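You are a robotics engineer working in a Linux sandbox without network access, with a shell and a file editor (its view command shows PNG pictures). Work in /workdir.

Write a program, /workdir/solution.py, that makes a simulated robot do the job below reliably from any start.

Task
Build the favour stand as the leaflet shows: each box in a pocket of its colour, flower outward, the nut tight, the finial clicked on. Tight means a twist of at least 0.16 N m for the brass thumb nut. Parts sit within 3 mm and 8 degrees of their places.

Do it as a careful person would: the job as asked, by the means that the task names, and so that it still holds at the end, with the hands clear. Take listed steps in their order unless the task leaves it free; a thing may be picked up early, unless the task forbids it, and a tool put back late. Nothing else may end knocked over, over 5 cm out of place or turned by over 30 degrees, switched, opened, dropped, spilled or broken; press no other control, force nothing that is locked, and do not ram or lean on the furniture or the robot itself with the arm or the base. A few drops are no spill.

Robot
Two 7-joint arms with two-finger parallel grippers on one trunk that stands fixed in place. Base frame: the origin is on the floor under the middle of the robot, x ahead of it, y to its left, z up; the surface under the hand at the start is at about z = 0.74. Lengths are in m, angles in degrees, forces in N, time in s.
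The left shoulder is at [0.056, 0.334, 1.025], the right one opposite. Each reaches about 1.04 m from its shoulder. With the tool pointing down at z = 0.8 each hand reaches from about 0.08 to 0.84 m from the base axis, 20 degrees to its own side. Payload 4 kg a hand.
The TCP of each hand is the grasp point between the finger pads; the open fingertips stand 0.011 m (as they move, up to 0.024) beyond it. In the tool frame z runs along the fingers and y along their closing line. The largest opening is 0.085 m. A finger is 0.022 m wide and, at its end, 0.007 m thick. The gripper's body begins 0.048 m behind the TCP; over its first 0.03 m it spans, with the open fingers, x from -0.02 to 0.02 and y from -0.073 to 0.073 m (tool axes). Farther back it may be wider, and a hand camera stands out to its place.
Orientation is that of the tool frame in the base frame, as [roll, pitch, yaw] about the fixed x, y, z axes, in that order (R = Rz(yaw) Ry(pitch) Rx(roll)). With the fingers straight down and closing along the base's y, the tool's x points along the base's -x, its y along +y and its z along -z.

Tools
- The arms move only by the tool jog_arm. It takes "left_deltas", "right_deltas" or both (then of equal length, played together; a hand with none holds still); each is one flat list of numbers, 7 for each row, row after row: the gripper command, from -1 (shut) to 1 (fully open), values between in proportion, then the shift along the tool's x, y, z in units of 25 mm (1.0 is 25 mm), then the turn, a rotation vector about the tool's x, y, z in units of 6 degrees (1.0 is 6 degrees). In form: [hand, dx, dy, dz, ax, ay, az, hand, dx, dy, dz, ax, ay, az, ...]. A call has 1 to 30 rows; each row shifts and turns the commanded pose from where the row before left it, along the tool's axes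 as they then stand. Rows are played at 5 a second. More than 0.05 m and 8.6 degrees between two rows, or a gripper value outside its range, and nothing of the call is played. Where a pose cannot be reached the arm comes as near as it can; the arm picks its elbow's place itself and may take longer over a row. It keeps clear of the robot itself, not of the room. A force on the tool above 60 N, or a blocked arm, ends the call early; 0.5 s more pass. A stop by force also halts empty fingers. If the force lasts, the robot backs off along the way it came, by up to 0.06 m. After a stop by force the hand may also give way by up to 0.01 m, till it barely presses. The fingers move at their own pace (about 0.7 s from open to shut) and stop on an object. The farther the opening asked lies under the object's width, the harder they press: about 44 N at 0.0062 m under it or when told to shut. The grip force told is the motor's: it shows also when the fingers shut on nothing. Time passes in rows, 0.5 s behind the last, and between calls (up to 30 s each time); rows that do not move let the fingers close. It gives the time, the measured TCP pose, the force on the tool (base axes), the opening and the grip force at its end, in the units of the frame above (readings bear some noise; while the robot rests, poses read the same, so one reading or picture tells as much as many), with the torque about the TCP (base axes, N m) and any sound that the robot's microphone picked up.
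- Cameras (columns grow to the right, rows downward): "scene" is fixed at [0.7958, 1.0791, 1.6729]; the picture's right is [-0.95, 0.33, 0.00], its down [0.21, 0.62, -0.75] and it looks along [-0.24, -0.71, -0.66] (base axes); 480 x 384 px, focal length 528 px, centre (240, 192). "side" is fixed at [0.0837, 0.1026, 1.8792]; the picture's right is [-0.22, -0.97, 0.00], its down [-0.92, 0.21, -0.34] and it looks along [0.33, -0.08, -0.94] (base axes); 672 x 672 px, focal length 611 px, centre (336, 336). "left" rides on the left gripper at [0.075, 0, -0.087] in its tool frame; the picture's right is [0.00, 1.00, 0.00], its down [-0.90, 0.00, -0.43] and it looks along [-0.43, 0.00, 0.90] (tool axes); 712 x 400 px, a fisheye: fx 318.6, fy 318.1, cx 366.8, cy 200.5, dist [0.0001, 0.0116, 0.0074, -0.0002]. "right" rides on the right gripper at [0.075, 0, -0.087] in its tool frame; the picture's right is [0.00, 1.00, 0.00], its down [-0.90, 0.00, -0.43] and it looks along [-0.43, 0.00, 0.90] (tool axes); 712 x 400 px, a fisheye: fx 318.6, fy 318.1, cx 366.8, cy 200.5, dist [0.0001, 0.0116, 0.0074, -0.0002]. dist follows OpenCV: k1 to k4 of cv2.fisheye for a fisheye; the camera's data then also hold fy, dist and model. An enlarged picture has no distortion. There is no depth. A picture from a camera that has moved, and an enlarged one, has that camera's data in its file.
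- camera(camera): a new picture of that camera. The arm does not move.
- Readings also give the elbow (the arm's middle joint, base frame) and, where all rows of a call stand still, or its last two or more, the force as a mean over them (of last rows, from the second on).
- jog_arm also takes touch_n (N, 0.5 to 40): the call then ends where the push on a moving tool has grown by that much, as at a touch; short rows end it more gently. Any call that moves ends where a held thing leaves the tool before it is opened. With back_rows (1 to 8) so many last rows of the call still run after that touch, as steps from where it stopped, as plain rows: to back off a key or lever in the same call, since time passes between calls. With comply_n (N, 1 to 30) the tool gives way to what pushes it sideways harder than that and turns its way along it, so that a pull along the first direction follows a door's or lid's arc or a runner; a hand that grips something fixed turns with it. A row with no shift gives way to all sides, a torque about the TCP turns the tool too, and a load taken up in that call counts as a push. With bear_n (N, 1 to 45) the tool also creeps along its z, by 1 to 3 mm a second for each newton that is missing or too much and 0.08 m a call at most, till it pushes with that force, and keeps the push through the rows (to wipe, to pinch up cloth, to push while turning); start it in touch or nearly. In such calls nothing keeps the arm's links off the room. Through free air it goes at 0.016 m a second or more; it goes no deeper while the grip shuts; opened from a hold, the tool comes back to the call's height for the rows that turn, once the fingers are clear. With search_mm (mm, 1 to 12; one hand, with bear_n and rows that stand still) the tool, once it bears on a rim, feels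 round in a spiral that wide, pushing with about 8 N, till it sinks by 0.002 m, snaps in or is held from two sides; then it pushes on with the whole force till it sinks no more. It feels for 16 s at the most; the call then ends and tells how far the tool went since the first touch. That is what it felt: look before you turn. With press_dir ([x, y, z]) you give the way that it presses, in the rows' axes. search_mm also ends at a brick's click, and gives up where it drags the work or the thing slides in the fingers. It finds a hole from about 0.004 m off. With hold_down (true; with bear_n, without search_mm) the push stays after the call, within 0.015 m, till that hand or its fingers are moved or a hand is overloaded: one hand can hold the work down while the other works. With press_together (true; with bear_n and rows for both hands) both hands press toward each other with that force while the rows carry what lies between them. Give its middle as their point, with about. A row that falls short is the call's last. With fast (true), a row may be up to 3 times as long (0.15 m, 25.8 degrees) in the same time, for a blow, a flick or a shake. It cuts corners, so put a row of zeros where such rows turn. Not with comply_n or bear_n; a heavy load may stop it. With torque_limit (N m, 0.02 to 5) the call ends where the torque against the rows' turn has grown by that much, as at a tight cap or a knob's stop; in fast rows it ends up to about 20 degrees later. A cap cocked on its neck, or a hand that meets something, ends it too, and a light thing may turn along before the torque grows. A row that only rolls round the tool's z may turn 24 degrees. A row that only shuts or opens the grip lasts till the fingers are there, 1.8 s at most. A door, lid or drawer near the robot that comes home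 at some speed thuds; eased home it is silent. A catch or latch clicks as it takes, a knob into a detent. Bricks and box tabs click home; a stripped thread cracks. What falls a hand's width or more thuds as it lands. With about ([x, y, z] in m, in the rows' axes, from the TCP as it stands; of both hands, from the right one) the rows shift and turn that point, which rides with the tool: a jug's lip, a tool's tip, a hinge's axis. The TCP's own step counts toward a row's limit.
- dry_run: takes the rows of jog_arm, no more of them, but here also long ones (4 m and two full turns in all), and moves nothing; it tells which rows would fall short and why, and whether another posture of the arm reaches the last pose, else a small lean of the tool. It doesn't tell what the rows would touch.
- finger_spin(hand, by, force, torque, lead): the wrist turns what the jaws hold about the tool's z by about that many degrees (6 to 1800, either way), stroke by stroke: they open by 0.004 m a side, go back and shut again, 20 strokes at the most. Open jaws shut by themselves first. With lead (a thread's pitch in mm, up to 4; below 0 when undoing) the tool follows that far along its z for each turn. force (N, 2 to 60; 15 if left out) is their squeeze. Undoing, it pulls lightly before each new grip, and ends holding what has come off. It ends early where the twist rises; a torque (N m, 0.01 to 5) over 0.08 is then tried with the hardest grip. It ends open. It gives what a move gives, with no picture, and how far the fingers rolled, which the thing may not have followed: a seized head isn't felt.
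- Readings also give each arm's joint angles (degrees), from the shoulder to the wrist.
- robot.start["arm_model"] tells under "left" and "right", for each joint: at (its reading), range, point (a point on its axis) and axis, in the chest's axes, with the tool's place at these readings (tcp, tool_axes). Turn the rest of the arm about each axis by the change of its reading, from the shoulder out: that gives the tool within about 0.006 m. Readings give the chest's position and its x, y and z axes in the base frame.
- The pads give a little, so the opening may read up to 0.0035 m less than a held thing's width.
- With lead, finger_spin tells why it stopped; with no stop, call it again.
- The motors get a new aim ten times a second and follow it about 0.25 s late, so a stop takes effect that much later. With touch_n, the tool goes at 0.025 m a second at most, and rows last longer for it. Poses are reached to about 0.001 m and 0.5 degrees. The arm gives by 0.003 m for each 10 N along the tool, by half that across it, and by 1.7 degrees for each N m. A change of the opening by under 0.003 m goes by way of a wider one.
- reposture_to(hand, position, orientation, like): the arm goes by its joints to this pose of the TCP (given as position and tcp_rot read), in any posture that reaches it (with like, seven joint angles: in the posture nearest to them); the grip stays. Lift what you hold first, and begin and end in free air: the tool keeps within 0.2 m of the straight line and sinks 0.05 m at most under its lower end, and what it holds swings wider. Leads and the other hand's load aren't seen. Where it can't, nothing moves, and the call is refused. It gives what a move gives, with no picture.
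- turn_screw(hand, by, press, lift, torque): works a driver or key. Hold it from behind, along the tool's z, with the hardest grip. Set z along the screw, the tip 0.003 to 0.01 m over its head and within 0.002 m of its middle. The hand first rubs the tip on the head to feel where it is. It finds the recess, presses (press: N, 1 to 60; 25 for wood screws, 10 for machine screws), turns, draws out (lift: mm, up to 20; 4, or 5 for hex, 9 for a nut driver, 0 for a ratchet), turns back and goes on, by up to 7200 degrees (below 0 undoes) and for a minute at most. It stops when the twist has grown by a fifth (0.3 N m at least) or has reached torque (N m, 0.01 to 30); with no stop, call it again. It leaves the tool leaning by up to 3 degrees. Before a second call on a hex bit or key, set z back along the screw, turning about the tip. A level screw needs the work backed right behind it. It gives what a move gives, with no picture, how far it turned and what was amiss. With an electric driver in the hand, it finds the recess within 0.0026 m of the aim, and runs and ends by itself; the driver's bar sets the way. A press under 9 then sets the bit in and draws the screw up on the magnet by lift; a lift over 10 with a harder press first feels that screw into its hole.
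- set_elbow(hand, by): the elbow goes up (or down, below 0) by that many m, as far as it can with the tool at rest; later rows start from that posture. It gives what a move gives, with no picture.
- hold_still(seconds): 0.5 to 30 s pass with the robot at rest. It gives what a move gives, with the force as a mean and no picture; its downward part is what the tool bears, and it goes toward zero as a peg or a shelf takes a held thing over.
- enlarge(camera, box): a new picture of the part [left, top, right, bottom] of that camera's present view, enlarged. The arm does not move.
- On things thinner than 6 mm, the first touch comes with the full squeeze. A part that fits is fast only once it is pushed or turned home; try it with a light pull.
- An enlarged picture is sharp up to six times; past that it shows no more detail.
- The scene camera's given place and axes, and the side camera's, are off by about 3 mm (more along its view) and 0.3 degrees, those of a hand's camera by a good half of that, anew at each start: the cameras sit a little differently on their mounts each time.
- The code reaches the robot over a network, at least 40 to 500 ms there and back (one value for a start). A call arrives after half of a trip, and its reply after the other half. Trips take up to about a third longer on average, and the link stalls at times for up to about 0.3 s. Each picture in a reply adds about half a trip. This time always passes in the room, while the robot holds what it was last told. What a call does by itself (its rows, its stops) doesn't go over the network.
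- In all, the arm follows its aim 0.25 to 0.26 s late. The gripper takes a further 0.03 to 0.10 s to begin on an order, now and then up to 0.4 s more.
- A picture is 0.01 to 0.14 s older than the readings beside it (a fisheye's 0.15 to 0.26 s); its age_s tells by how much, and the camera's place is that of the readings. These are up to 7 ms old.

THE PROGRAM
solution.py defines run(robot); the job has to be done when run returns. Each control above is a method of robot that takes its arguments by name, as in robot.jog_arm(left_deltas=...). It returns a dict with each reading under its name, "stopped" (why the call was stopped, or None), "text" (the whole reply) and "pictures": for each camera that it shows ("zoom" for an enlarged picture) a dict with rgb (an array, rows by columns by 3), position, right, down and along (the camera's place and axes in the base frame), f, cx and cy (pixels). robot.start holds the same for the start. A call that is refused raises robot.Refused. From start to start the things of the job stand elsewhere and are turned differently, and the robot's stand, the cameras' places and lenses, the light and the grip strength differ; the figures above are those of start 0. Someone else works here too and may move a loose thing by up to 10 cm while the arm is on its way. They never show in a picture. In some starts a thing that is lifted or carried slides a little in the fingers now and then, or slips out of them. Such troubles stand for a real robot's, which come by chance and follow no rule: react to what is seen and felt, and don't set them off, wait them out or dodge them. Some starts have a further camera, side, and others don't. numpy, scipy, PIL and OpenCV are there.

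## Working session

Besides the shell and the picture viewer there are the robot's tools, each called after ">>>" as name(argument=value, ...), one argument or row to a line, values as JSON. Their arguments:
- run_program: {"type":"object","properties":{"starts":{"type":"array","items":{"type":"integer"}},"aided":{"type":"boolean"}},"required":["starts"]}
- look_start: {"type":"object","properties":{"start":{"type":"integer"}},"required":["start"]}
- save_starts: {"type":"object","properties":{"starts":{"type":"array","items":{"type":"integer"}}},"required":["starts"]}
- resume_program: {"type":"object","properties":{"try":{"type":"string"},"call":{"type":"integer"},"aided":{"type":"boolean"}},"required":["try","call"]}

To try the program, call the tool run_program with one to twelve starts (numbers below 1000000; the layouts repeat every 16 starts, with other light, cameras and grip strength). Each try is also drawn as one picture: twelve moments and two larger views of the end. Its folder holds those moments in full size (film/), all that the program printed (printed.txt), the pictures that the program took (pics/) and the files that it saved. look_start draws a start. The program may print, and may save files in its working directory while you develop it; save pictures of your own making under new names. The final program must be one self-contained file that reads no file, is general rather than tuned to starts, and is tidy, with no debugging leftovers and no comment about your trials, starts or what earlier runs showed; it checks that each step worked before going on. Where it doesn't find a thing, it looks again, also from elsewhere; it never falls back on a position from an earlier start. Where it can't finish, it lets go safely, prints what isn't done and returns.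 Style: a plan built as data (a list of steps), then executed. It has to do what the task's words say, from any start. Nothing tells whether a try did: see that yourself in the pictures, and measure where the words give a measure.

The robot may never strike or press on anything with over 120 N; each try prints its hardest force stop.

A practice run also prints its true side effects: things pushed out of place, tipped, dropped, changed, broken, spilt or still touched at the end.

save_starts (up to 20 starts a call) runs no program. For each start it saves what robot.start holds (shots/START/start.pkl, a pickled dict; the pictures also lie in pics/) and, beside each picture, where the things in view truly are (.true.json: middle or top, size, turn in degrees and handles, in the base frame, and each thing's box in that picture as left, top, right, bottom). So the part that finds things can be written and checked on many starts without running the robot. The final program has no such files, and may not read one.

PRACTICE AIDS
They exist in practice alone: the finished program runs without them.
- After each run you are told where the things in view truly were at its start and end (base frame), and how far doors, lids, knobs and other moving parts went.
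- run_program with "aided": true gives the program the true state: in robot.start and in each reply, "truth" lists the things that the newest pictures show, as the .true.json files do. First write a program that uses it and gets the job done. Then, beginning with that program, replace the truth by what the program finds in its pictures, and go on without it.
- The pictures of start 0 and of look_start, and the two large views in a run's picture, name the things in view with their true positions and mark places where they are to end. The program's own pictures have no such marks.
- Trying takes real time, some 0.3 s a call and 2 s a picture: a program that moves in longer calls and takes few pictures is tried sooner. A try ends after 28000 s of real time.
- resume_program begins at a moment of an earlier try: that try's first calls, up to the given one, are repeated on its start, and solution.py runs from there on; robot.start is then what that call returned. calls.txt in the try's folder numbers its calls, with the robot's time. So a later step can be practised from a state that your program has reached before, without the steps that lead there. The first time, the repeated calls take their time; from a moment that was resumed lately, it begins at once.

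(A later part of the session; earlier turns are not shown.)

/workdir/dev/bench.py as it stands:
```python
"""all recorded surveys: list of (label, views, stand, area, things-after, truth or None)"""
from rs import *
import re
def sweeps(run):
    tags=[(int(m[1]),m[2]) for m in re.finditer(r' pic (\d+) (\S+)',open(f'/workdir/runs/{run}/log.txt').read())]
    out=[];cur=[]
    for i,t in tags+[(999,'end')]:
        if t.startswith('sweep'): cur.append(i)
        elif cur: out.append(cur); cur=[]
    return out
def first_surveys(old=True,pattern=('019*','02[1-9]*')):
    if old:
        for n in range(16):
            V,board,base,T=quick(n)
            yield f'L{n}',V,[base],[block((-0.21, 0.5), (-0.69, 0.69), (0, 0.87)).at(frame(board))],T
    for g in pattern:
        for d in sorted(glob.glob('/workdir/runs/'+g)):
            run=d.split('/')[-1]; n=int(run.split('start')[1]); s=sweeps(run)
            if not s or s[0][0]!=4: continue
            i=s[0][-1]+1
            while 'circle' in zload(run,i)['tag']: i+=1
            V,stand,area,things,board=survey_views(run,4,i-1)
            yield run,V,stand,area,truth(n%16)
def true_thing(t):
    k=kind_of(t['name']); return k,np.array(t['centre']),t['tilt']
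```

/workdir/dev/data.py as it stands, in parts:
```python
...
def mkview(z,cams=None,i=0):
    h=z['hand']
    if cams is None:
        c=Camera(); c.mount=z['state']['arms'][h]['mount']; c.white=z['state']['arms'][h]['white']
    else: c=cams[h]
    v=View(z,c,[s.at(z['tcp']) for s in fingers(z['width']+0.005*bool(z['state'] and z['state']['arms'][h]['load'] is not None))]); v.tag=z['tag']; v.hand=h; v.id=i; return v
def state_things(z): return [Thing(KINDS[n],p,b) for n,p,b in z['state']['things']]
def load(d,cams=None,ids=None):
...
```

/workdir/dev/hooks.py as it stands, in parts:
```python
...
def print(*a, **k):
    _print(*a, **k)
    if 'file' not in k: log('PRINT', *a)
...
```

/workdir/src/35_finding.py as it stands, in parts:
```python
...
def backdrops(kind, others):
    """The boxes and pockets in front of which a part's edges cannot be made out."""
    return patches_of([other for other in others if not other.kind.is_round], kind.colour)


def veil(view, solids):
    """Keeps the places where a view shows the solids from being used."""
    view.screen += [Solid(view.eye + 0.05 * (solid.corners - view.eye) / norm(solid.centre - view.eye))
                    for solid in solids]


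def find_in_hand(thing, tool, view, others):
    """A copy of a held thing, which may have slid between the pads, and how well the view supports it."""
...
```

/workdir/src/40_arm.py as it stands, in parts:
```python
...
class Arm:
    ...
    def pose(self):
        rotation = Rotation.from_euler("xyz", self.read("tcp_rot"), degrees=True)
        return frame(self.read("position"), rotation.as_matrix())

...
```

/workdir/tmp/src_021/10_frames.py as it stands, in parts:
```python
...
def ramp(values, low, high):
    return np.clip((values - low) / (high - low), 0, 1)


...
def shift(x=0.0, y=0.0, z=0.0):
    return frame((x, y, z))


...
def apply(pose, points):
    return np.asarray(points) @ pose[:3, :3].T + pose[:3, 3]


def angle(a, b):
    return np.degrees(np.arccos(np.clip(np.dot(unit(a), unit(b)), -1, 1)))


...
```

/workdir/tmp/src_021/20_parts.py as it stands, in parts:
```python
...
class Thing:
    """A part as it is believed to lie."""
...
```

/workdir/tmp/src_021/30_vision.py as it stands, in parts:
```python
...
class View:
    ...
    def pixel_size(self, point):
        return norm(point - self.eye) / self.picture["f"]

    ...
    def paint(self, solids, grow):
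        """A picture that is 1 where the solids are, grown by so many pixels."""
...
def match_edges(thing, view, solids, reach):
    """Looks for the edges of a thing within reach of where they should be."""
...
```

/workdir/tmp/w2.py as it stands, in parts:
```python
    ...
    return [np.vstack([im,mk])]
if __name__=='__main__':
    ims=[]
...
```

```bash
cd /workdir; cat src/40_arm.py src/50_planning.py
```

```text
# ---------------------------------------------------------------------------- the arms

UPPER_ARM, FOREARM, HAND = 0.4207, 0.3144, 0.3095
LIMB_RADIUS = 0.052
JOINT_SIGNS = {"left": np.array([-1, 1, 1, 1, 1, 1, 1]), "right": np.array([1, 1, -1, 1, -1, 1, -1])}
SWIVELS = np.arange(-45, 46, 15)  # of the elbow, about the line from the shoulder to the wrist


def ball_joint(rotations):
    """Both sets of z, y, z angles that give the rotations."""
    first = np.degrees(np.column_stack([np.arctan2(rotations[:, 1, 2], rotations[:, 0, 2]),
                                        np.arccos(rotations[:, 2, 2].clip(-1, 1)),
                                        np.arctan2(rotations[:, 2, 1], -rotations[:, 2, 0])]))
    return first, first * [1, -1, 1] + [180, 0, 180]


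class Link:
    """The robot, with its latest readings."""

    def __init__(self, robot):
        self.robot, self.readings = robot, dict(robot.start)
        self.clicks = 0  # how many have been heard

    def call(self, control, **arguments):
        reply = getattr(self.robot, control)(**arguments)
        self.readings.update(reply)
        self.clicks += "snap" in str(reply.get("heard"))
        return reply


class Arm:
    def __init__(self, link, name):
        self.link, self.name, self.side = link, name, 1 if name == "left" else -1
        start, model = link.readings, link.readings["arm_model"][name]
        chest = frame(start["chest position"], np.transpose(start["chest axes"]))
        self.zero, self.limits = np.array(model["at"]), np.array(model["range"])
        self.pivots, self.axes = apply(chest, model["point"]), unit(model["axis"] @ chest[:3, :3].T)
        self.tool = chest @ frame(model["tcp"], np.transpose(model["tool_axes"]))
        self.shoulder = np.append(self.pivots[0, :2], self.pivots[1, 2])
        self.opening = min(self.read("gripper_width"), OPEN)
        self.load, self.hold = None, None  # the thing in the hand, and its pose in the tool's frame
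        self.aim = self.pose  # the commanded pose, from which rows start
        self.parked, self.home = False, []  # the posture in which it parks, once that is known
        self.camera = Camera()
        self.first_view = self.view(start["pictures"][name])
        self.lens = inv(self.pose) @ self.first_view.given

    # -- state

    def read(self, name):
        return self.link.readings[f"{self.name}_{name}"]

    @property
    def pose(self):
        rotation = Rotation.from_euler("xyz", self.read("tcp_rot"), degrees=True)
        return frame(self.read("position"), rotation.as_matrix())

    @property
    def joints(self):
        return np.array(self.read("joint angles"))

    @property
    def width(self):
        return round(min(self.read("gripper_width"), OPEN), 3)

    @property
    def gripping(self):
        return self.read("gripper_force") > 2.5

    @property
    def skin(self):
        """Points on the hand and its load, in the tool's frame."""
        load = [apply(self.hold, self.load.kind.skin)] if self.load else []
        return np.vstack([hand_skin(self.width)] + load)

    @property
    def solids(self):
        """The room that it takes up."""
        pose = self.pose
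        bends = [self.shoulder, self.read("elbow"), apply(pose, (0, 0, -HAND)), apply(pose, (0, 0, -0.1))]
        ball = LIMB_RADIUS * unit(np.array([c for c in itertools.product((-1, 0, 1), repeat=3) if any(c)]))
        limbs = [Solid(np.vstack([a + ball, b + ball])) for a, b in zip(bends, bends[1:])]
        return limbs + [Solid(apply(pose, self.skin))]

    # -- kinematics

    def forward(self, joints):
        """The tool's poses and the elbow's places for rows of joint angles."""
        chain = [np.eye(4)]
        for pivot, axis, change in zip(self.pivots, self.axes, (np.array(joints) - self.zero).T):
            step = np.tile(np.eye(4), (len(change), 1, 1))
            step[:, :3, :3] = Rotation.from_rotvec(np.outer(change, axis), degrees=True).as_matrix()
            step[:, :3, 3] = pivot - step[:, :3, :3] @ pivot
            chain.append(chain[-1] @ step)
        return chain[-1] @ self.tool, (chain[3] @ [*self.pivots[3], 1])[:, :3]

    def postures(self, pose):
        """Joint angles that about reach a pose, with their elbows and how awkward they are."""
        span = apply(pose, (0, 0, -HAND)) - self.shoulder
        length, along = norm(span), unit(span)
        if not 0.26 < length < 0.726:
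            return None
        up = unit([0, 0, 1] - along[2] * along)
        ahead = (UPPER_ARM ** 2 + length ** 2 - FOREARM ** 2) / (2 * length)
        swivels = np.radians(SWIVELS)[:, None]
        out = np.cos(swivels) * up + np.sin(swivels) * np.cross(up, along) * self.side
        elbows = ahead * along + np.sqrt(UPPER_ARM ** 2 - ahead ** 2) * out
        upper, lower = unit(elbows), unit(span - elbows)
        hinge = unit(np.cross(upper, lower))
        upper_axes, lower_axes = (np.stack([np.cross(hinge, limb), hinge, limb], axis=2)
                                  for limb in (upper, lower))
        bend = np.full((len(SWIVELS), 1), angle(upper[0], lower[0]))
        wrists = ball_joint(lower_axes.transpose(0, 2, 1) @ pose[:3, :3] * [-1, -1, 1])
        joints = np.vstack([np.hstack([shoulder, bend, wrist])
                            for shoulder in ball_joint(upper_axes) for wrist in wrists])
        joints = ((joints + 180) % 360 - 180) * JOINT_SIGNS[self.name]
        slack = np.minimum(joints - self.limits[:, 0], self.limits[:, 1] - joints)
        cost = (np.tile(SWIVELS, 4) / 20) ** 2 + 6 * ramp(length, 0.68, 0.726) ** 2
        cost += 8 * (ramp(-slack, -18, -4) ** 2).sum(1) + 10 * ramp(-abs(joints[:, 5]), -30, -10) ** 2
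        cost += 3 * ramp(abs(joints[:, [2, 4]]), 80, 140).sum(1)
        cost[(slack.min(1) < 4) | (abs(joints[:, 5]) < 10)] = np.inf
        return joints, np.tile(elbows, (4, 1)) + self.shoulder, cost

    def exact(self, joints, pose):
        """The joint angles next to the given ones that reach the pose exactly."""
        for _ in range(4):
            poses = self.forward(joints + np.vstack([np.zeros(7), np.eye(7) * 0.1]))[0]
            errors = np.array([[*(pose[:3, 3] - near[:3, 3]) * 200, *rotation_between(near, pose)]
                               for near in poses])
            slope = (errors[0] - errors[1:]) / 0.1
            joints = joints + slope @ np.linalg.solve(slope.T @ slope + 1e-3 * np.eye(6), errors[0])
        return joints.clip(self.limits[:, 0] + 1, self.limits[:, 1] - 1)

    def limbs(self, poses, elbows):
        """The middles of balls of LIMB_RADIUS that fill the arm."""
        wrists, palms = (np.broadcast_to(poses[..., :3, 3] - back * poses[..., :3, 2], elbows.shape)
                         for back in (HAND, 0.17))
        return np.concatenate([np.linspace(0.6 * self.shoulder + 0.4 * elbows, elbows, 6, axis=1),
                               np.linspace(elbows, wrists, 7, axis=1),
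                               np.linspace(wrists, palms, 5, axis=1)], axis=1)

    # -- motion

    def act(self, control, aim=None, **arguments):
        """Runs a control that should end at the aim, and notices if the load has gone."""
        self.parked = False
        reply = self.link.call(control, **arguments)
        arrived = aim is not None and not reply["stopped"] and norm((aim - self.pose)[:3, 3]) < 0.003
        self.aim = aim if arrived else self.pose
        if self.load:
            self.load.pose = self.pose @ self.hold
            if not self.gripping:
                name, self.load = self.load.kind.name, None
                raise Surprise(f"the {name} has left the fingers")
        return reply

    def jog(self, rows, **guard):
        """Plays rows of a shift and a turn in the tool's axes; gives the last reply."""
        command = float(np.clip(2 * self.opening / OPEN - 1, -1, 1))
        for first in range(0, len(rows), 30):
            aim, deltas = self.aim, []
            for row in np.array(rows[first:first + 30], float):
                aim = aim @ twist([*row[:3], *np.radians(row[3:])])
                deltas += [command, *(row / [0.025, 0.025, 0.025, 6, 6, 6]).tolist()]
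            reply = self.act("jog_arm", None if "bear_n" in guard else aim,
                             **{f"{self.name}_deltas": deltas}, **guard)
            if reply["stopped"]:
                break
        return reply

    def glide(self, pose, slow=0.0, **guard):
        """Moves in a straight line, over the last part of it slowly; gives the last reply."""
        start = self.aim
        move, spin = pose[:3, 3] - start[:3, 3], rotation_between(start, pose)
        length = max(norm(move), 1e-6)
        slow = min(slow, length)
        quick = int(np.ceil(max((length - slow) / 0.02, norm(spin) / 5 * (slow < length))))
        shares = np.append(np.linspace(0, 1 - slow / length, quick + 1),
                           np.linspace(1 - slow / length, 1, int(np.ceil(slow / 0.002)) + 1)[1:])
        rows = []
        for done, more in zip(shares, np.diff(shares)):
            axes = start[:3, :3] @ Rotation.from_rotvec(spin * done, degrees=True).as_matrix()
            rows.append([*(move @ axes) * more, *spin * more])
        return self.jog(rows + [np.zeros(6)], **guard)

    def feel_in(self, force):
        """Bears down with the load and feels round for the way in."""
        self.jog(np.zeros((4, 6)), bear_n=force, search_mm=3, press_dir=(-self.pose[2, :3]).tolist())

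    def grip(self, opening):
        self.opening = opening
        self.jog(np.zeros((1, 6)))

    def torque(self):
        """The torque on the tool about the upright, as a mean."""
        return np.mean([self.act("hold_still", self.aim, seconds=0.5)[f"{self.name}_ft_torque"][2]
                        for _ in range(3)])

    def try_twist(self, wanted):
        """Grips the nut and turns it in tiny steps till it resists with the wanted torque; gives that."""
        if self.joints[6] * JOINT_SIGNS[self.name][6] > 150:  # the wrist is near its stop
            self.jog([[0, 0, 0, 0, 0, -15]] * 2)
        self.grip(0)
        for _ in range(12):
            self.jog([[0, 0, 0, 0, 0, 0.3]])
            if (torque := self.torque()) >= wanted:
                break
        return torque

    def swing(self, joints, pose=None):
        """Goes straight in joint space, in as few parts as the robot accepts."""
        for _ in range(20):
            path = np.linspace(self.joints, joints, 9)
            poses = self.forward(path)[0]
            poses[-1] = poses[-1] if pose is None else pose
            for stop in range(8, 0, -1):
                places = poses[:stop + 1, :3, 3]
                bulge = norm(places - np.linspace(places[0], places[-1], stop + 1), axis=1).max()
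                sag = places[[0, -1], 2].min() - places[:, 2].min()
                if bulge < 0.12 and sag < 0.03 and self.reposture(poses[stop], path[stop]):
                    break
            else:
                stop = min(int(np.ceil(64 / max(abs(joints - self.joints).max(), 1))), 8)
                self.glide(poses[stop])
            if norm((self.pose - poses[stop])[:3, 3]) > 0.01:
                break
            if stop == 8:
                return
        raise Surprise(f"the {self.name} arm was stopped on its way")

    def reposture(self, pose, joints):
        """Gives False if the robot refuses the move."""
        orientation = Rotation.from_matrix(pose[:3, :3]).as_euler("xyz", degrees=True)
        try:
            return self.act("reposture_to", pose, hand=self.name, position=pose[:3, 3].tolist(),
                            orientation=orientation.tolist(), like=joints.tolist())
        except self.link.robot.Refused:
            return False

    # -- pictures

    def view(self, picture):
        gap = self.width + 0.005 * bool(self.load)  # the pads do not hide the sides that they touch
        return View(picture, self.camera, [solid.at(self.pose) for solid in fingers(gap)])

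    def look(self, centre=None, radius=None):
        """A new picture: the whole view, or enlarged round a point."""
        if centre is None:
            return self.view(self.link.call("camera", camera=self.name)["pictures"][self.name])
        wide = self.first_view
        seen_at_first = apply(wide.pose @ inv(self.pose @ self.lens), centre)
        half = min(radius / wide.pixel_size(seen_at_first), wide.size[1] / 2 - 1)
        middle = wide.project(seen_at_first).clip(half, wide.size - half)
        box = np.append(middle - half, middle + half).clip(0, np.tile(wide.size, 2)).tolist()
        return self.view(self.link.call("enlarge", camera=self.name, box=box)["pictures"]["zoom"])


# ---------------------------------------------------------------------------- planning

BACK_OFF = shift(z=-0.06)  # along the tool, before a grasp and after letting go
Reach = namedtuple("Reach", "cost pose joints")


def gaps(points, solids, within=0.04):
    """For sets of points (sets, points, 3): how far each set keeps from each solid, up to a limit."""
    middles = (points.min(1) + points.max(1)) / 2
    radii = norm(points - middles[:, None], axis=2).max(1)
    found = np.full((len(points), len(solids)), within)
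    for index, solid in enumerate(solids):
        near = solid.distance(middles) < radii + within
        if near.any():
            found[near, index] = solid.distance(points[near]).min(1).clip(max=within)
    return found


def placed(poses, points):
    return points @ poses[:, :3, :3].transpose(0, 2, 1) + poses[:, None, :3, 3]


def crowding(room, least, ample):
    """The cost of having only so much room to each solid."""
    return np.where(room.min(1) < least, np.inf, 10 * (ramp(-room, -ample, -least) ** 2).sum(1))


def reach(arm, poses, opening, solids, near=None):
    """The best posture in which to arrive at the first pose and glide through the others."""
    options = [arm.postures(pose) for pose in poses]
    if not all(options):
        return None
    joints, elbows, costs = map(np.array, zip(*options))
    cost = np.where(abs(joints - joints[0]).max(axis=(0, 2)) < 50, costs.max(0), np.inf)
    if cost.min() == np.inf:
        return None
    cost += crowding(gaps(placed(np.array(poses), hand_skin(opening)), solids), 0.0015, 0.012).max()
    if cost.min() == np.inf:
        return None
    limbs = np.hstack([arm.limbs(pose, own[:len(SWIVELS)]) for pose, own in zip(poses, elbows)])
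    cost += np.tile(crowding(gaps(limbs, solids, 0.12) - LIMB_RADIUS, 0.012, 0.06), 4)
    cost += abs(joints[0] - (arm.joints if near is None else near)).max(1) / 60
    best = cost.argmin()
    return Reach(cost[best], poses[0], joints[0, best]) if cost[best] < np.inf else None


def cheapest(options):
    return min(filter(None, options), key=lambda option: option.cost, default=None)


def detours(arm, goal):
    """Postures above the way from the present one to the goal."""
    anchors = np.linspace(arm.joints, goal, 3)
    yield from arm.home
    for anchor, pose in zip(anchors, arm.forward(anchors)[0]):
        homeward = unit((arm.shoulder - pose[:3, 3]) * [1, 1, 0])
        for rise, pull in itertools.product((0.05, 0.12, 0.2), (0, 0.07, 0.18)):
            above = frame(homeward * pull + [0, 0, rise]) @ pose
            options = arm.postures(above)
            if options and options[2].min() < np.inf:
                joints, _, cost = options
                yield joints[np.argmin(cost + abs(joints - anchor).max(1) / 10)]


def route(arm, goal, solids):
    """Postures through which the arm gets to the goal with room to spare; the goal comes last."""
    skin, stops = arm.skin, [arm.joints, goal, *detours(arm, goal)]

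    def room_along(path):
        poses, elbows = arm.forward(path)
        hand = gaps(placed(poses, skin), solids).min(1)
        limbs = gaps(arm.limbs(poses, elbows), solids, 0.1).min(1) - LIMB_RADIUS
        return poses[:, :3, 3], np.minimum(hand, limbs)

    ends, room_at_ends = room_along(stops[:2])

    @lru_cache(maxsize=None)
    def is_free(a, b, margin):
        sweep = abs(stops[a] - stops[b]) @ [1, 1, 0.7, 0.7, 0.4, 0.4, 0.15]
        places, room = room_along(np.linspace(stops[a], stops[b], int(sweep / 2) + 3))
        eased = room_at_ends - 0.4 * abs(room_at_ends) + 0.15 * norm(places[:, None] - ends, axis=2)
        return np.all(room >= np.minimum(margin, eased.min(1)))

    def seconds(way):
        return sum(1 + abs(stops[a] - stops[b]).max() / 20 for a, b in zip(way, way[1:]))

    ways = sorted(((0, *between, 1) for count in range(3)
                   for between in itertools.permutations(range(2, len(stops)), count)), key=seconds)
    for margin, way in itertools.product((0.025, 0.01, 0.003), ways):
        legs = list(zip(way, way[1:]))
        if all(is_free(a, b, margin) for a, b in [legs[0], legs[-1], *legs[1:-1]]):
            return [stops[index] for index in way[1:]]
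    raise Surprise(f"the {arm.name} arm has no free way")


# A pick turns the thing's frame by a symmetry, then grasps it with the fingers opened so far.
Pick = namedtuple("Pick", "cost arm thing symmetry grasp opening reach")
Place = namedtuple("Place", "cost target reach")


def plan_pick(arm, thing, grasp, solids):
    kind, options = thing.kind, []
    for flip, yaw in itertools.product(kind.flips, kind.turns):
        tool = thing.pose @ flip @ yaw @ grasp.pose
        if tool[2, 2] > -0.3:
            continue
        for spare, cost in ((0.016, 0), (0.008, 5)):
            opening = round(grasp.width + spare, 3)
            way = reach(arm, [tool @ BACK_OFF, tool, shift(z=0.06) @ tool], opening, solids)
            if way:
                options.append(Pick(way.cost + cost + grasp.cost, arm, thing, flip @ yaw, grasp, opening, way))
                if way.cost < 5:
                    break
    return cheapest(options)


def plan_lay(arm, hold, width, target, solids):
    """A way to lay a held part on the board; the last bit of it is left to touch."""
    return plan_place(arm, hold, width, [shift(z=0.004) @ target], 0.055, solids)


def plan_place(arm, hold, width, targets, rise, solids):
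    """The best of the targets on which to set down, from rise above it, a part held like this."""
    options = []
    for target in targets:
        tool = target @ inv(hold)
        if tool[2, 2] < -0.3:
            poses = [shift(z=rise) @ tool, tool, shift(z=rise / 2) @ tool, tool @ BACK_OFF]
            way = reach(arm, poses, round(width + 0.01, 3), solids)
            options.append(way and Place(way.cost, target, way))
    return cheapest(options)
```

```bash
cd /workdir; cat dev/hooks.py; echo -----; cat dev/data.py; echo -----; cat tmp/h1.py; echo -----; cat tmp/h2.py; echo ----; cat dev/ed.py dev/build.sh; ls runs; sed -n 318,326p src/60_job.py
```

```text
# ======================= DEV HOOKS (practice only) =======================
import pickle as _pk, time as _time, traceback as _tb, sys as _sys
_LOG = open('log.txt', 'w'); _N = [0]; _JOB = [None]
np.set_printoptions(precision=4, suppress=True, linewidth=200)
def log(*a):
    t = _JOB[0].link.readings['t'] if _JOB[0] else 0
    print(f'{t:.0f}', *a, file=_LOG, flush=True)
_print = print
def print(*a, **k):
    _print(*a, **k)
    if 'file' not in k: log('PRINT', *a)
def _r(x, n=1): return np.round(np.asarray(x, float), n).tolist()
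def _state():
    j = _JOB[0]
    return dict(things=[(t.kind.name, t.pose.copy(), t.built) for t in j.things], board=j.board, room=[s.corners for s in j.room], twist=j.twist,
                arms={a.name: dict(mount=a.camera.mount, white=a.camera.white, hold=a.hold, opening=a.opening, parked=a.parked,
                                   load=j.things.index(a.load) if a.load in j.things else None) for a in j.arms})
_call = Link.call; _CALLS = [0]
def _call2(self, control, **kw):
    try: r = _call(self, control, **kw)
    except self.robot.Refused as e:
        log('REFUSED', control, e); raise
    _CALLS[0] += 1
    if control not in ('camera', 'enlarge'):
        h = kw.get('hand') or ('left' if 'left_deltas' in kw else 'right')
        if control == 'hold_still': h = next((a.name for a in _JOB[0].arms if not a.parked), h)
        ex = {k: v for k, v in kw.items() if k in ('touch_n', 'bear_n', 'search_mm', 'torque_limit')}
        more = {k: v for k, v in r.items() if not k.startswith(('left', 'right', 'chest', 'stopped in')) and k not in ('t', 'text', 'pictures', 'truth', 'arm_model', 'stopped')}
        err = _r((np.array(r[h + '_position']) - kw['position']) * 1e3) if 'position' in kw else ''
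        dq = int(abs(np.array(r[h + '_joint angles']) - kw['like']).max()) if 'like' in kw else ''
        log('   .', _CALLS[0], control[:4], h[0], len(kw.get(h + '_deltas', [])) // 7 or '', ex or '', r[h + '_position'], err, dq, [int(q) for q in r[h + '_joint angles']], 'F', r[h + '_contact_force'], 'Tz', r[h + '_ft_torque'][2], 'w', r[h + '_gripper_width'], r[h + '_gripper_force'], (r['stopped'] or '')[:90], more or '')
    self.last_reply = r
    return r
Link.call = _call2
_view = Arm.view
def _view2(self, picture):
    v = _view(self, picture); v.id = _N[0]
    tag = [f.name for f in _tb.extract_stack() if f.name in vars(Job)][-2:]
    z = dict(picture, hand=self.name, tcp=self.pose, tag='/'.join(tag), width=self.width, call=_CALLS[0],
             truth=getattr(self.link, 'last_reply', self.link.readings).get('truth'), state=_state() if _JOB[0] else None)
    _pk.dump(z, open(f'z{_N[0]:03d}.pkl', 'wb')); _N[0] += 1
    log('   pic', v.id, z['tag'])
    return v
Arm.view = _view2
_init = Job.__init__
def _init2(self, robot):
    _pk.dump({k: v for k, v in robot.start.items()}, open('start.pkl', 'wb')); _init(self, robot); _JOB[0] = self
Job.__init__ = _init2
def _desc(t): return f'{t.kind.name}{_r(t.middle, 4)}t{angle(t.pose[:3, 2], [0, 0, 1]):.1f}y{np.degrees(np.arctan2(t.pose[1, 1], t.pose[0, 1])):.0f}'
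_fit = fit; _QUIET = [0]
def fit(things, views, others, axes, shifts, turns, reaches=COARSE):
    r = _fit(things, views, others, axes, shifts, turns, reaches)
    if not _QUIET[0]:
        d = inv(axes) @ r.motion @ axes
        log('   fit', things[0].kind.name, len(things), [v.id for v in views], 'd', _r(d[:3, 3] * 1e3, 2), _r(rotation_between(np.eye(4), d)), 'sup', round(r.support, 2), r.count)
    return r
_fh = find_in_hand
def find_in_hand(thing, tool, view, others):
    _QUIET[0] = 1; r = _fh(thing, tool, view, others); _QUIET[0] = 0
    pads = tool @ shift(z=0.012); m = inv(pads) @ r[0].pose @ inv(thing.pose) @ pads
    log('   hand', thing.kind.name, view.id, _r(m[:3, 3] * 1e3), _r(rotation_between(np.eye(4), m)), 'sup', round(r[1], 2)); return r
_fp = find_parts
def find_parts(*a):
    _QUIET[0] = 1; t0 = _time.process_time(); r = _fp(*a); _QUIET[0] = 0
    log('FOUND', len(r), f'cpu {_time.process_time() - t0:.1f}', ' '.join(_desc(t) for t in r)); return r
def _wrap(name, show=lambda self, a, r: ''):
    f = getattr(Job, name)
    def g(self, *a):
        t0 = _time.process_time(); r = f(self, *a); log(name.upper(), f'cpu {_time.process_time() - t0:.1f}', show(self, a, r)); return r
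    setattr(Job, name, g)
_wrap('choose', lambda s, a, r: f'{r[0].arm.name} {_desc(r[0].thing)} grasp {[id(g) for g in r[0].thing.kind.grasps+r[0].thing.kind.rough_grasps].index(id(r[0].grasp))} cost {r[0].cost:.1f} open {r[0].opening} -> {_r(r[1][:3, 3], 3)} {r[2]}')
_wrap('pick_up', lambda s, a, r: f'{r} {_desc(a[0].thing)}')
_wrap('seat_load', lambda s, a, r: f'{r}')
_wrap('lower', lambda s, a, r: f'{r} err {_r((a[0].load.pose - a[2])[:3, 3] * 1e3, 2)}')
_wrap('confirm', lambda s, a, r: f'{_desc(a[1])} misfit {_r(min(misfit(a[1], s.built(a[2].parent)[0].pose @ x) for x in a[2].seats) * np.array([1e3, 1]))}')
_wrap('set_aside')
_run = run
def run(robot):
    try: _run(robot)
    except Exception:
        log('CRASH', _tb.format_exc()); _print('CRASH', _tb.format_exc()[-400:])
    if _JOB[0]: log('END', ' '.join(_desc(t) for t in _JOB[0].things))
SETBACKS = 7
-----
import sys,pickle,glob,time,json; sys.path.insert(0,'/workdir/dev')
from vz import *
for f in sorted(glob.glob('/workdir/src/[1-6]*.py')): exec(compile(open(f).read(),f,'exec'))
KINDS={k.name:k for k in KIT}
def zload(d,i): return pickle.load(open(f'/workdir/runs/{d}/z{i:03d}.pkl','rb'))
def mkview(z,cams=None,i=0):
    h=z['hand']
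    if cams is None:
        c=Camera(); c.mount=z['state']['arms'][h]['mount']; c.white=z['state']['arms'][h]['white']
    else: c=cams[h]
    v=View(z,c,[s.at(z['tcp']) for s in fingers(z['width']+0.005*bool(z['state'] and z['state']['arms'][h]['load'] is not None))]); v.tag=z['tag']; v.hand=h; v.id=i; return v
def state_things(z): return [Thing(KINDS[n],p,b) for n,p,b in z['state']['things']]
def load(d,cams=None,ids=None):
    cams=cams or {'left':Camera(),'right':Camera()}; V=[]; T={}
    for f in sorted(glob.glob(f'/workdir/runs/{d}/z*.pkl')):
        i=int(f[-7:-4])
        if ids is not None and i not in ids: continue
        z=pickle.load(open(f,'rb'))
        V.append(mkview(z,cams,i))
        for t in z.get('truth') or []: T[(t['name'],tuple(np.round(t['centre'],2)))]=t
    return V,list(T.values()),cams
def truth(layout):
    T={}
    for f in glob.glob(f'/workdir/shots/{layout}/pics/*.true.json')+glob.glob(f'/workdir/shots/{layout+16}/pics/*.true.json'):
        j=json.load(open(f))
        for t in (j if isinstance(j,list) else j['things']):
            if not any(o['name']==t['name'] and norm(np.subtract(o['centre'],t['centre']))<0.01 for o in T.values()): T[len(T)]=t
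    return list(T.values())
def survey_dir(n): return sorted(glob.glob(f'/workdir/runs/01[234]_start{n}'))[-1].split('/')[-1]
def prepared(n):
    """views of the first sweep, calibrated, with base and board"""
    V,T,cams=load(survey_dir(n),ids=range(18)); wide=[v for v in V if 'circle' not in v.tag][:12]; close=[v for v in V if 'circle' in v.tag]
    for h in cams: balance_white([v for v in wide if v.hand==h])
    board=find_board(wide); base=find_plate(BASE,wide,[],[BOARD_TOP]); base.built=True
    calibrate(base,wide+close)
    return wide,close,board,base,truth(n)
def kind_of(name):
    return next(k for k in KIT if all(w in name for w in k.name.split()))
def draw(v,things,im=None,col=(0,255,0),scale=1):
    im=cv2.resize(v.picture['rgb'],None,fx=scale,fy=scale,interpolation=cv2.INTER_CUBIC) if im is None else im
    for t in things:
        for e in t.kind.edges(apply(inv(t.pose),v.eye)):
            for p in (v.project(apply(t.pose,e.points))+0.5)*scale-0.5 if len(e.points) else []:
                if abs(p).max()<9999: cv2.circle(im,tuple((p*16).astype(int)),14,col,-1,cv2.LINE_AA,4)
        if isinstance(t.kind,Box):
            p=(v.project(apply(t.pose@Box.flower,[0,0,0.002]))+0.5)*scale
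            if abs(p).max()<9999: cv2.circle(im,tuple(p.astype(int)),2,(255,0,0),-1)
    return im
def compare(things,T,quiet=False):
    out=[]; used=set()
    for t in T:
        k=kind_of(t['name']); c=np.array(t['centre'])
        m=min([x for x in things if x.kind is k],key=lambda x:norm(x.middle-c),default=None)
        if m is None or norm(m.middle-c)>0.02: out.append(f'MISS {k.name} {c}'); continue
        used.add(id(m)); tilt=angle(m.pose[:3,2],[0,0,1]); e=(m.middle-c)*1e3; s=''
        if not isinstance(k,(Box,Plate)): tilt=min(tilt,180-tilt)
        if isinstance(k,Box): dy=(np.degrees(np.arctan2(m.pose[1,1],m.pose[0,1]))-t['yaw']+180)%360-180
        elif isinstance(k,Plate): dy=(np.degrees(np.arctan2(m.pose[1,0],m.pose[0,0]))-t['yaw']+45)%90-45
        else: dy=0
        lim=6 if t['tilt'] else 2.5
        if norm(e)>lim or abs(dy)>(8 if t['tilt'] else 4) or abs(tilt-t['tilt'])>4: out.append(f"{k.name}{c[:2]} e{e.round(1)} dyaw{dy:.0f} tilt{tilt:.0f}/{t['tilt']}")
    for x in things:
        if id(x) not in used: out.append(f"{x.kind.name} {x.middle.round(4)} t{angle(x.pose[:3,2],[0,0,1]):.0f}")
    return out
def quick(n):
    P=pickle.load(open('/workdir/tmp/prep.pkl','rb'))[n]; cams={}
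    for h,(m,w) in P['cams'].items(): cams[h]=Camera(); cams[h].mount=m; cams[h].white=w
    V,T,_=load(survey_dir(n),cams,ids=range(12))
    return V,P['board'],Thing(BASE,P['base'],True),truth(n)
def drawm(v,t,solids=(),reach=0.001,im=None):
    im=v.picture['rgb'].copy() if im is None else im
    m=match_edges(t,v,list(solids),reach)
    if m:
        ok=(abs(m.offsets)<np.hypot(1.2*m.pixel,0.0007))*ramp(m.contrast,0.15,0.45)
        for p,q,o in zip(v.project(m.points),v.project(m.points+m.normals*m.offsets[:,None]),ok):
            col=(int(255*(1-o)),int(255*o),0)
            cv2.line(im,tuple(p.round().astype(int)),tuple(q.round().astype(int)),(0,0,255),1); cv2.circle(im,tuple(p.round().astype(int)),2,col,-1)
    return im
-----
from bench import *
import collections
R=collections.defaultdict(list)
for d in sorted(glob.glob('/workdir/runs/02*_start*'))+sorted(glob.glob('/workdir/runs/019_start*')):
    run=d.split('/')[-1]; L=open(d+'/log.txt').read().split('\n')
    for k,l in enumerate(L):
        m=re.match(r'\d+ +hand (.*?) (\d+) (\[.*?\]) (\[.*?\]) sup',l)
        if not m: continue
        i=int(m[2]); z=zload(run,i); th=state_things(z); t=th[z['state']['arms'][z['hand']]['load']]
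        v=mkview(z,i=i); s,a=find_in_hand(t,z['tcp'],v,[o for o in th if o is not t])
        pads=z['tcp']@shift(z=0.012); mm=inv(pads)@s.pose@inv(t.pose)@pads
        new=np.r_[mm[:3,3]*1e3,rotation_between(np.eye(4),mm)]; old=np.r_[eval(m[3]),eval(m[4])]
        R['box' if 'box' in m[1] else m[1]].append((new,old,a,run[-2:],i))
for k,r in R.items():
    new=np.array([x[0] for x in r]); old=np.array([x[1] for x in r]); a=np.array([x[2] for x in r])
    print(k,len(r),'sup',np.percentile(a,[0,10,50]).round(2),'\n  new med',np.median(new,0).round(1),'p80',np.percentile(abs(new),80,axis=0).round(1),'\n  old med',np.median(old,0).round(1),'p80',np.percentile(abs(old),80,axis=0).round(1))
    for x in r:
        if k=='finial' or (k in('box','nut') and (abs(x[0]).max()>5 or x[2]<0.7)): print('    ',x[3:],x[0].round(1),x[1],round(x[2],2))
-----
from bench import *
from zm import mont
from PIL import Image
print([t['size'] for t in truth(0) if 'box' in t['name']][:2])
for d in sorted(glob.glob('/workdir/runs/01[5-8]*')):
    n=0
    for f in glob.glob(d+'/z*.pkl'):
        z=pickle.load(open(f,'rb'))
        if z.get('truth') and 'seat_load' in z.get('tag',''): n+=1
    print(d[-11:],n,end='; ')
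ims=[]
for run,i in (('021_start41',44),('021_start45',112),('021_start45',142),('021_start42',23)):
    z=zload(run,i); th=state_things(z); t=th[z['state']['arms'][z['hand']]['load']]
    v=mkview(z,i=i); s,a=find_in_hand(t,z['tcp'],v,[o for o in th if o is not t])
    p=v.project(t.middle); h=0.032/v.pixel_size(t.middle); size=800
    sc=size/(2*h); M=np.array([[sc,0,size/2-sc*p[0]],[0,sc,size/2-sc*p[1]]])
    im=cv2.warpAffine(z['rgb'],M,(size,size),flags=cv2.INTER_CUBIC); im=(255*(im/255.)**0.7).astype(np.uint8)
    for tt,col in ((t,(255,255,0)),(s,(255,0,0))):
        for e in tt.kind.edges(apply(inv(tt.pose),v.eye)):
            for q in v.project(apply(tt.pose,e.points)): cv2.circle(im,tuple((M@[*q,1]).round().astype(int)),2,col,-1)
    ims.append(im)
Image.fromarray(mont(ims,2)).save('/workdir/tmp/m.png')
----
def sub(f,a,b):
    f='/workdir/src/'+{'1':'10_frames','2':'20_parts','3':'30_vision','f':'35_finding','4':'40_arm','5':'50_planning','6':'60_job'}.get(f,f)+'.py'
    s=open(f).read(); assert s.count(a)==1,(f,s.count(a),a); open(f,'w').write(s.replace(a,b,1))
def between(f,a,b,new):
    f='/workdir/src/'+{'1':'10_frames','2':'20_parts','3':'30_vision','f':'35_finding','4':'40_arm','5':'50_planning','6':'60_job'}.get(f,f)+'.py'
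    s=open(f).read(); assert s.count(a)==1,(f,s.count(a),a); i=s.index(a); j=s.index(b,i+1) if b else len(s); open(f,'w').write(s[:i]+new+s[j:])
#!/bin/bash
# build.sh [dev [extra.py]]
cd /workdir; cat src/[0-9]*.py > solution.py
if [ "$1" = dev ]; then cat dev/hooks.py >> solution.py; [ -n "$2" ] && cat $2 >> solution.py; fi
python -c "import ast;ast.parse(open('solution.py').read())" && wc -l solution.py
002_start0
003_start0
004_start0
005_start0
007_start0
008_start0
009_start0
010_start1
010_start11
010_start6
010_start9
012_start0
012_start2
013_start1
013_start10
013_start11
013_start12
013_start13
013_start3
013_start4
013_start5
013_start6
013_start7
013_start8
013_start9
014_start14
014_start15
015_start0
015_start1
015_start3
016_start0
017_start1
018_start5
019_start34
019_start36
019_start37
019_start38
019_start39
019_start40
020_start38
021_start32
021_start41
021_start42
021_start43
021_start44
021_start45
021_start46
021_start47
                       for thing in astray or things for pick in picks[thing]
                       if (pick.arm, id(pick.grasp)) in endings]
            if options:
                direct.append(min(options, key=lambda option: option[0]))
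        if direct:  # the hardest seat first, while there is still a choice of parts
            _, pick, seat = max(direct, key=lambda option: option[0])
            return pick, seat, True
        for thing in sorted(things, key=lambda thing: min([pick.cost for pick in picks[thing]] + [np.inf])):
            picks[thing] = picks[thing] or self.picks(thing, thing.kind.rough_grasps)
```

```bash
cd /workdir; cat > tmp/h3.py <<'E'
from bench import *
for run in ('015_start0','015_start1','015_start3','017_start1','016_start0','018_start5'):
    for f in sorted(glob.glob(f'/workdir/runs/{run}/z*.pkl')):
        z=pickle.load(open(f,'rb'))
        if not(z.get('truth') and 'seat_load' in z.get('tag','')): continue
        i=int(f[-7:-4]); th=state_things(z); k=z['state']['arms'][z['hand']]['load']
        if k is None: continue
        t=th[k]
        if not isinstance(t.kind,Box) and z.get('model')=='fisheye': continue
        T=[x for x in z['truth'] if norm(np.subtract(x['centre'],t.middle))<0.02]
        v=mkview(z,i=i); s,a=find_in_hand(t,z['tcp'],v,[o for o in th if o is not t])
        R=z['tcp'][:3,:3]
        if T:
            c=np.array(T[0]['centre']); print(run[-7:],i,t.kind.name,'prior',((t.middle-c)@R*1e3).round(1),'fit',((s.middle-c)@R*1e3).round(1),'tilt true',T[0]['tilt'],'prior %.1f fit %.1f'%(angle(t.pose[:3,2],[0,0,1]),angle(s.pose[:3,2],[0,0,1])),round(a,2))
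        else: print(run,i,t.kind.name,'no truth')
print(T[:1])
E
dev/py tmp/h3.py
```

```text
_start0 23 blue box prior [0.3 0.6 0.6] fit [-1.6  0.6  3.2] tilt true 0 prior 0.2 fit 0.5 1.0
_start0 26 blue box prior [ 1.   0.3 -0.1] fit [-0.7 -0.3  2.2] tilt true 0 prior 0.1 fit 0.1 0.95
_start0 29 blue box prior [-0.9 -0.1 -0. ] fit [-1.6 -1.   2.6] tilt true 0 prior 0.1 fit 1.1 0.99
_start0 32 blue box prior [0.  0.3 1. ] fit [-1.9 -1.1  2.2] tilt true 0 prior 0.4 fit 0.6 0.93
_start0 35 mint box prior [ 0.5 -0.5 -0. ] fit [-1.6  0.1  2.2] tilt true 0 prior 0.1 fit 0.2 0.96
_start0 38 mint box prior [1.2 0.7 0.5] fit [-1.6  1.   3.8] tilt true 0 prior 0.0 fit 4.8 0.92
_start0 41 mint box prior [ 0.7 -0.2 -0.7] fit [-1.9 -0.2  2.1] tilt true 1 prior 0.1 fit 2.6 0.97
_start0 44 mint box prior [-1.5  0.4  0.2] fit [-1.5  0.1  2. ] tilt true 2 prior 0.2 fit 2.2 0.98
_start0 63 long pillar prior [-0.  -1.8  0.8] fit [-1.1  0.2  0.8] tilt true 0 prior 0.1 fit 0.2 1.0
_start0 67 upper tier prior [-0.5  0.1 -0.1] fit [-0.9  0.4 -0.6] tilt true 0 prior 0.1 fit 0.3 1.0
_start0 72 short collar prior [-1.3 -0.4 -0. ] fit [-1.4 -0.4  0.6] tilt true 0 prior 0.1 fit 0.4 1.0
015_start0 77 nut no truth
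015_start0 79 nut no truth
015_start0 81 nut no truth
_start1 23 blue box prior [-1.4  0.5  0.3] fit [-1.7  0.2  1.9] tilt true 0 prior 0.2 fit 1.4 0.97
_start1 26 blue box prior [-0.4  0.5 -0.2] fit [-1.9  0.1  1.9] tilt true 1 prior 0.1 fit 2.8 0.91
_start1 29 blue box prior [-0.9  0.4  0.7] fit [-1.1  0.1  3.5] tilt true 0 prior 0.2 fit 3.1 0.97
_start1 32 blue box prior [-1.6 -0.2  0.2] fit [-2.7  0.   1.2] tilt true 1 prior 0.1 fit 1.7 1.0
_start1 35 mint box prior [-1.2  0.3  0.3] fit [-1.2 -0.6  1.6] tilt true 0 prior 0.2 fit 1.4 1.0
_start1 38 mint box prior [ 0.6 -0.   0.5] fit [-0.4  0.3  1.7] tilt true 1 prior 0.1 fit 0.3 0.95
_start1 41 mint box prior [ 0.5  0.3 -0.3] fit [-0.6 -0.2  1.3] tilt true 0 prior 0.1 fit 1.5 0.96
_start1 44 mint box prior [-0.5 -0.4 -0.6] fit [-1.   0.7  0.7] tilt true 1 prior 0.2 fit 1.5 1.0
_start1 49 long pillar prior [-0.4  0.4 -0. ] fit [-1.7  0.1  0.4] tilt true 0 prior 0.2 fit 0.4 1.0
_start1 53 upper tier prior [-0.4  0.5 -1.4] fit [-0.8 -0.3 -0.7] tilt true 0 prior 0.1 fit 0.5 1.0
_start1 58 short collar prior [-0.6  0.5  0.4] fit [-1.8 -0.1  0.1] tilt true 0 prior 0.2 fit 0.5 0.99
015_start1 63 nut no truth
_start3 23 blue box prior [ 1.3  0.2 -0.3] fit [-0.5  0.4  1.4] tilt true 1 prior 0.3 fit 1.0 0.97
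_start3 26 blue box prior [-0.5 -0.4 -1.8] fit [-2.  -0.9  1.7] tilt true 2 prior 0.1 fit 1.3 0.95
_start3 29 blue box prior [-0.1  0.2  0. ] fit [-0.6  0.1  1.2] tilt true 0 prior 0.1 fit 1.4 1.0
_start3 32 blue box prior [ 0.9  0.1 -0.2] fit [-0.9  0.9  1.2] tilt true 2 prior 0.1 fit 2.1 0.96
_start3 35 mint box prior [-0.9  0.1  0.1] fit [-2.1 -0.   1.8] tilt true 0 prior 0.1 fit 0.9 0.97
_start3 38 mint box prior [-1.   0.3  0.6] fit [-2.8 -0.4  1.1] tilt true 0 prior 0.1 fit 0.2 0.95
_start3 41 mint box prior [-0.9 -0.7  0.2] fit [-2.3 -1.1  1. ] tilt true 0 prior 0.3 fit 0.7 1.0
_start3 44 mint box prior [-0.8 -0.5 -0.3] fit [-2.1  0.1  0.8] tilt true 1 prior 0.2 fit 0.4 0.99
_start3 49 long pillar prior [-2.1  0.4 -1. ] fit [-1.8 -0.   0.4] tilt true 1 prior 0.3 fit 0.9 0.96
_start3 53 upper tier prior [-1.1  0.3 -0.7] fit [-0.6  0.3 -0.4] tilt true 0 prior 0.3 fit 0.9 1.0
_start3 58 short collar prior [-1.5  0.7 -1.5] fit [-1.5  0.3  0.3] tilt true 0 prior 0.2 fit 0.2 0.96
_start3 60 short collar prior [-1.1 -0.1 -0.3] fit [-1.   0.1  0.3] tilt true 2 prior 0.2 fit 1.9 0.98
015_start3 65 nut no truth
015_start3 67 nut no truth
015_start3 69 nut no truth
017_start1 205 nut no truth
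_start1 210 pink box prior [-1.2 -0.2 -0.1] fit [-1.3 -0.9  1.7] tilt true 2 prior 0.3 fit 1.2 0.91
_start1 213 pink box prior [-0.7 -0.3  0.4] fit [-1.5  0.6  2. ] tilt true 0 prior 0.3 fit 0.5 0.99
_start1 216 pink box prior [ 0.3 -0.1 -0.1] fit [-1.3  0.1  0.6] tilt true 0 prior 0.3 fit 4.3 0.92
_start1 219 pink box prior [-1.  -0.6 -0.4] fit [-1.3 -0.8  0.7] tilt true 2 prior 0.4 fit 2.1 1.0
017_start1 224 finial no truth
_start1 362 mint box prior [1.3 0.1 1.6] fit [-0.5  0.5  1.6] tilt true 1 prior 0.1 fit 0.9 0.94
_start1 395 blue box prior [-0.2 -0.9  0.9] fit [-1.5 -0.4  0.9] tilt true 2 prior 0.1 fit 0.3 0.96
[{'name': 'small blue favour box', 'centre': [0.414, 0.042, 0.852], 'size': [0.046, 0.034, 0.046], 'yaw': 179.0, 'tilt': 2, 'foot_top_z': [0.829, 0.876]}]
```

```bash
cd /workdir; cat > tmp/h4.py <<'E'
from bench import *
import collections
S=[]
for run in ('015_start0','015_start1','015_start3','017_start1'):
    for f in sorted(glob.glob(f'/workdir/runs/{run}/z*.pkl')):
        z=pickle.load(open(f,'rb'))
        if not(z.get('truth') and 'seat_load' in z.get('tag','')): continue
        i=int(f[-7:-4]); th=state_things(z); k=z['state']['arms'][z['hand']]['load']
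        if k is None or not isinstance(th[k].kind,Box): continue
        t=th[k]; T=[x for x in z['truth'] if norm(np.subtract(x['centre'],t.middle))<0.02]
        S.append((run,i,z,th,t,np.array(T[0]['centre'])))
if __name__=='__main__':
  for lo,hi in ((-9,-8),(-2.0,-1.0),(-1.5,-0.6),(-1.2,-0.3)):
    O=collections.defaultdict(list)
    for run,i,z,th,t,c in S:
        v=mkview(z,i=i); tt=Thing(t.kind,shift(*(c-t.middle))@t.pose); others=[o for o in th if o is not t]
        veil(v,backdrops(t.kind,others))
        light,mask=v.tone.max(2),v.mask(t.kind.colour); own=light[(v.paint(tt.solids,0)>0)&(mask>0.5)]; mask*=ramp(light-np.median(own),lo,hi)
        m=match_edges(tt,v,[],0.002)
        P=apply(inv(z['tcp']),m.points); N=m.normals@z['tcp'][:3,:3]
        for p,n,o,cc in zip(P,N,m.offsets,m.contrast):
            key=('side' if abs(n[1])>0.7 else 'ridge' if n[0]<0 else 'foot')+(' pad' if abs(n[1])>0.7 and p[2]<0.022 and abs(p[0])<0.02 else '')
            if cc>0.3: O[key].append(o*1e3)
    print(lo,hi,{k:(len(o),np.percentile(o,[20,50,80]).round(2).tolist()) for k,o in sorted(O.items())})
  print(v.pixel_size(t.middle), [z['width'] for _,_,z,*_ in S][:6])
E
dev/py tmp/h4.py
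```

```text
-9 -8 {'foot': (75, [-0.87, -0.51, 0.32]), 'ridge': (230, [-0.69, 0.02, 0.92]), 'side': (100, [-0.88, -0.42, 0.15]), 'side pad': (277, [-0.37, 0.4, 1.06])}
-2.0 -1.0 {'foot': (75, [-0.87, -0.51, 0.32]), 'ridge': (230, [-0.69, 0.02, 0.92]), 'side': (100, [-0.88, -0.42, 0.15]), 'side pad': (277, [-0.46, 0.18, 0.85])}
-1.5 -0.6 {'foot': (75, [-0.87, -0.51, 0.32]), 'ridge': (230, [-0.69, 0.02, 0.91]), 'side': (100, [-0.88, -0.42, 0.11]), 'side pad': (276, [-0.79, -0.32, 0.35])}
-1.2 -0.3 {'foot': (75, [-0.87, -0.51, 0.32]), 'ridge': (229, [-0.74, -0.02, 0.83]), 'side': (100, [-0.88, -0.43, 0.11]), 'side pad': (275, [-1.0, -0.53, 0.14])}
0.0003844337954062756 [0.045, 0.045, 0.045, 0.046, 0.045, 0.046]
```

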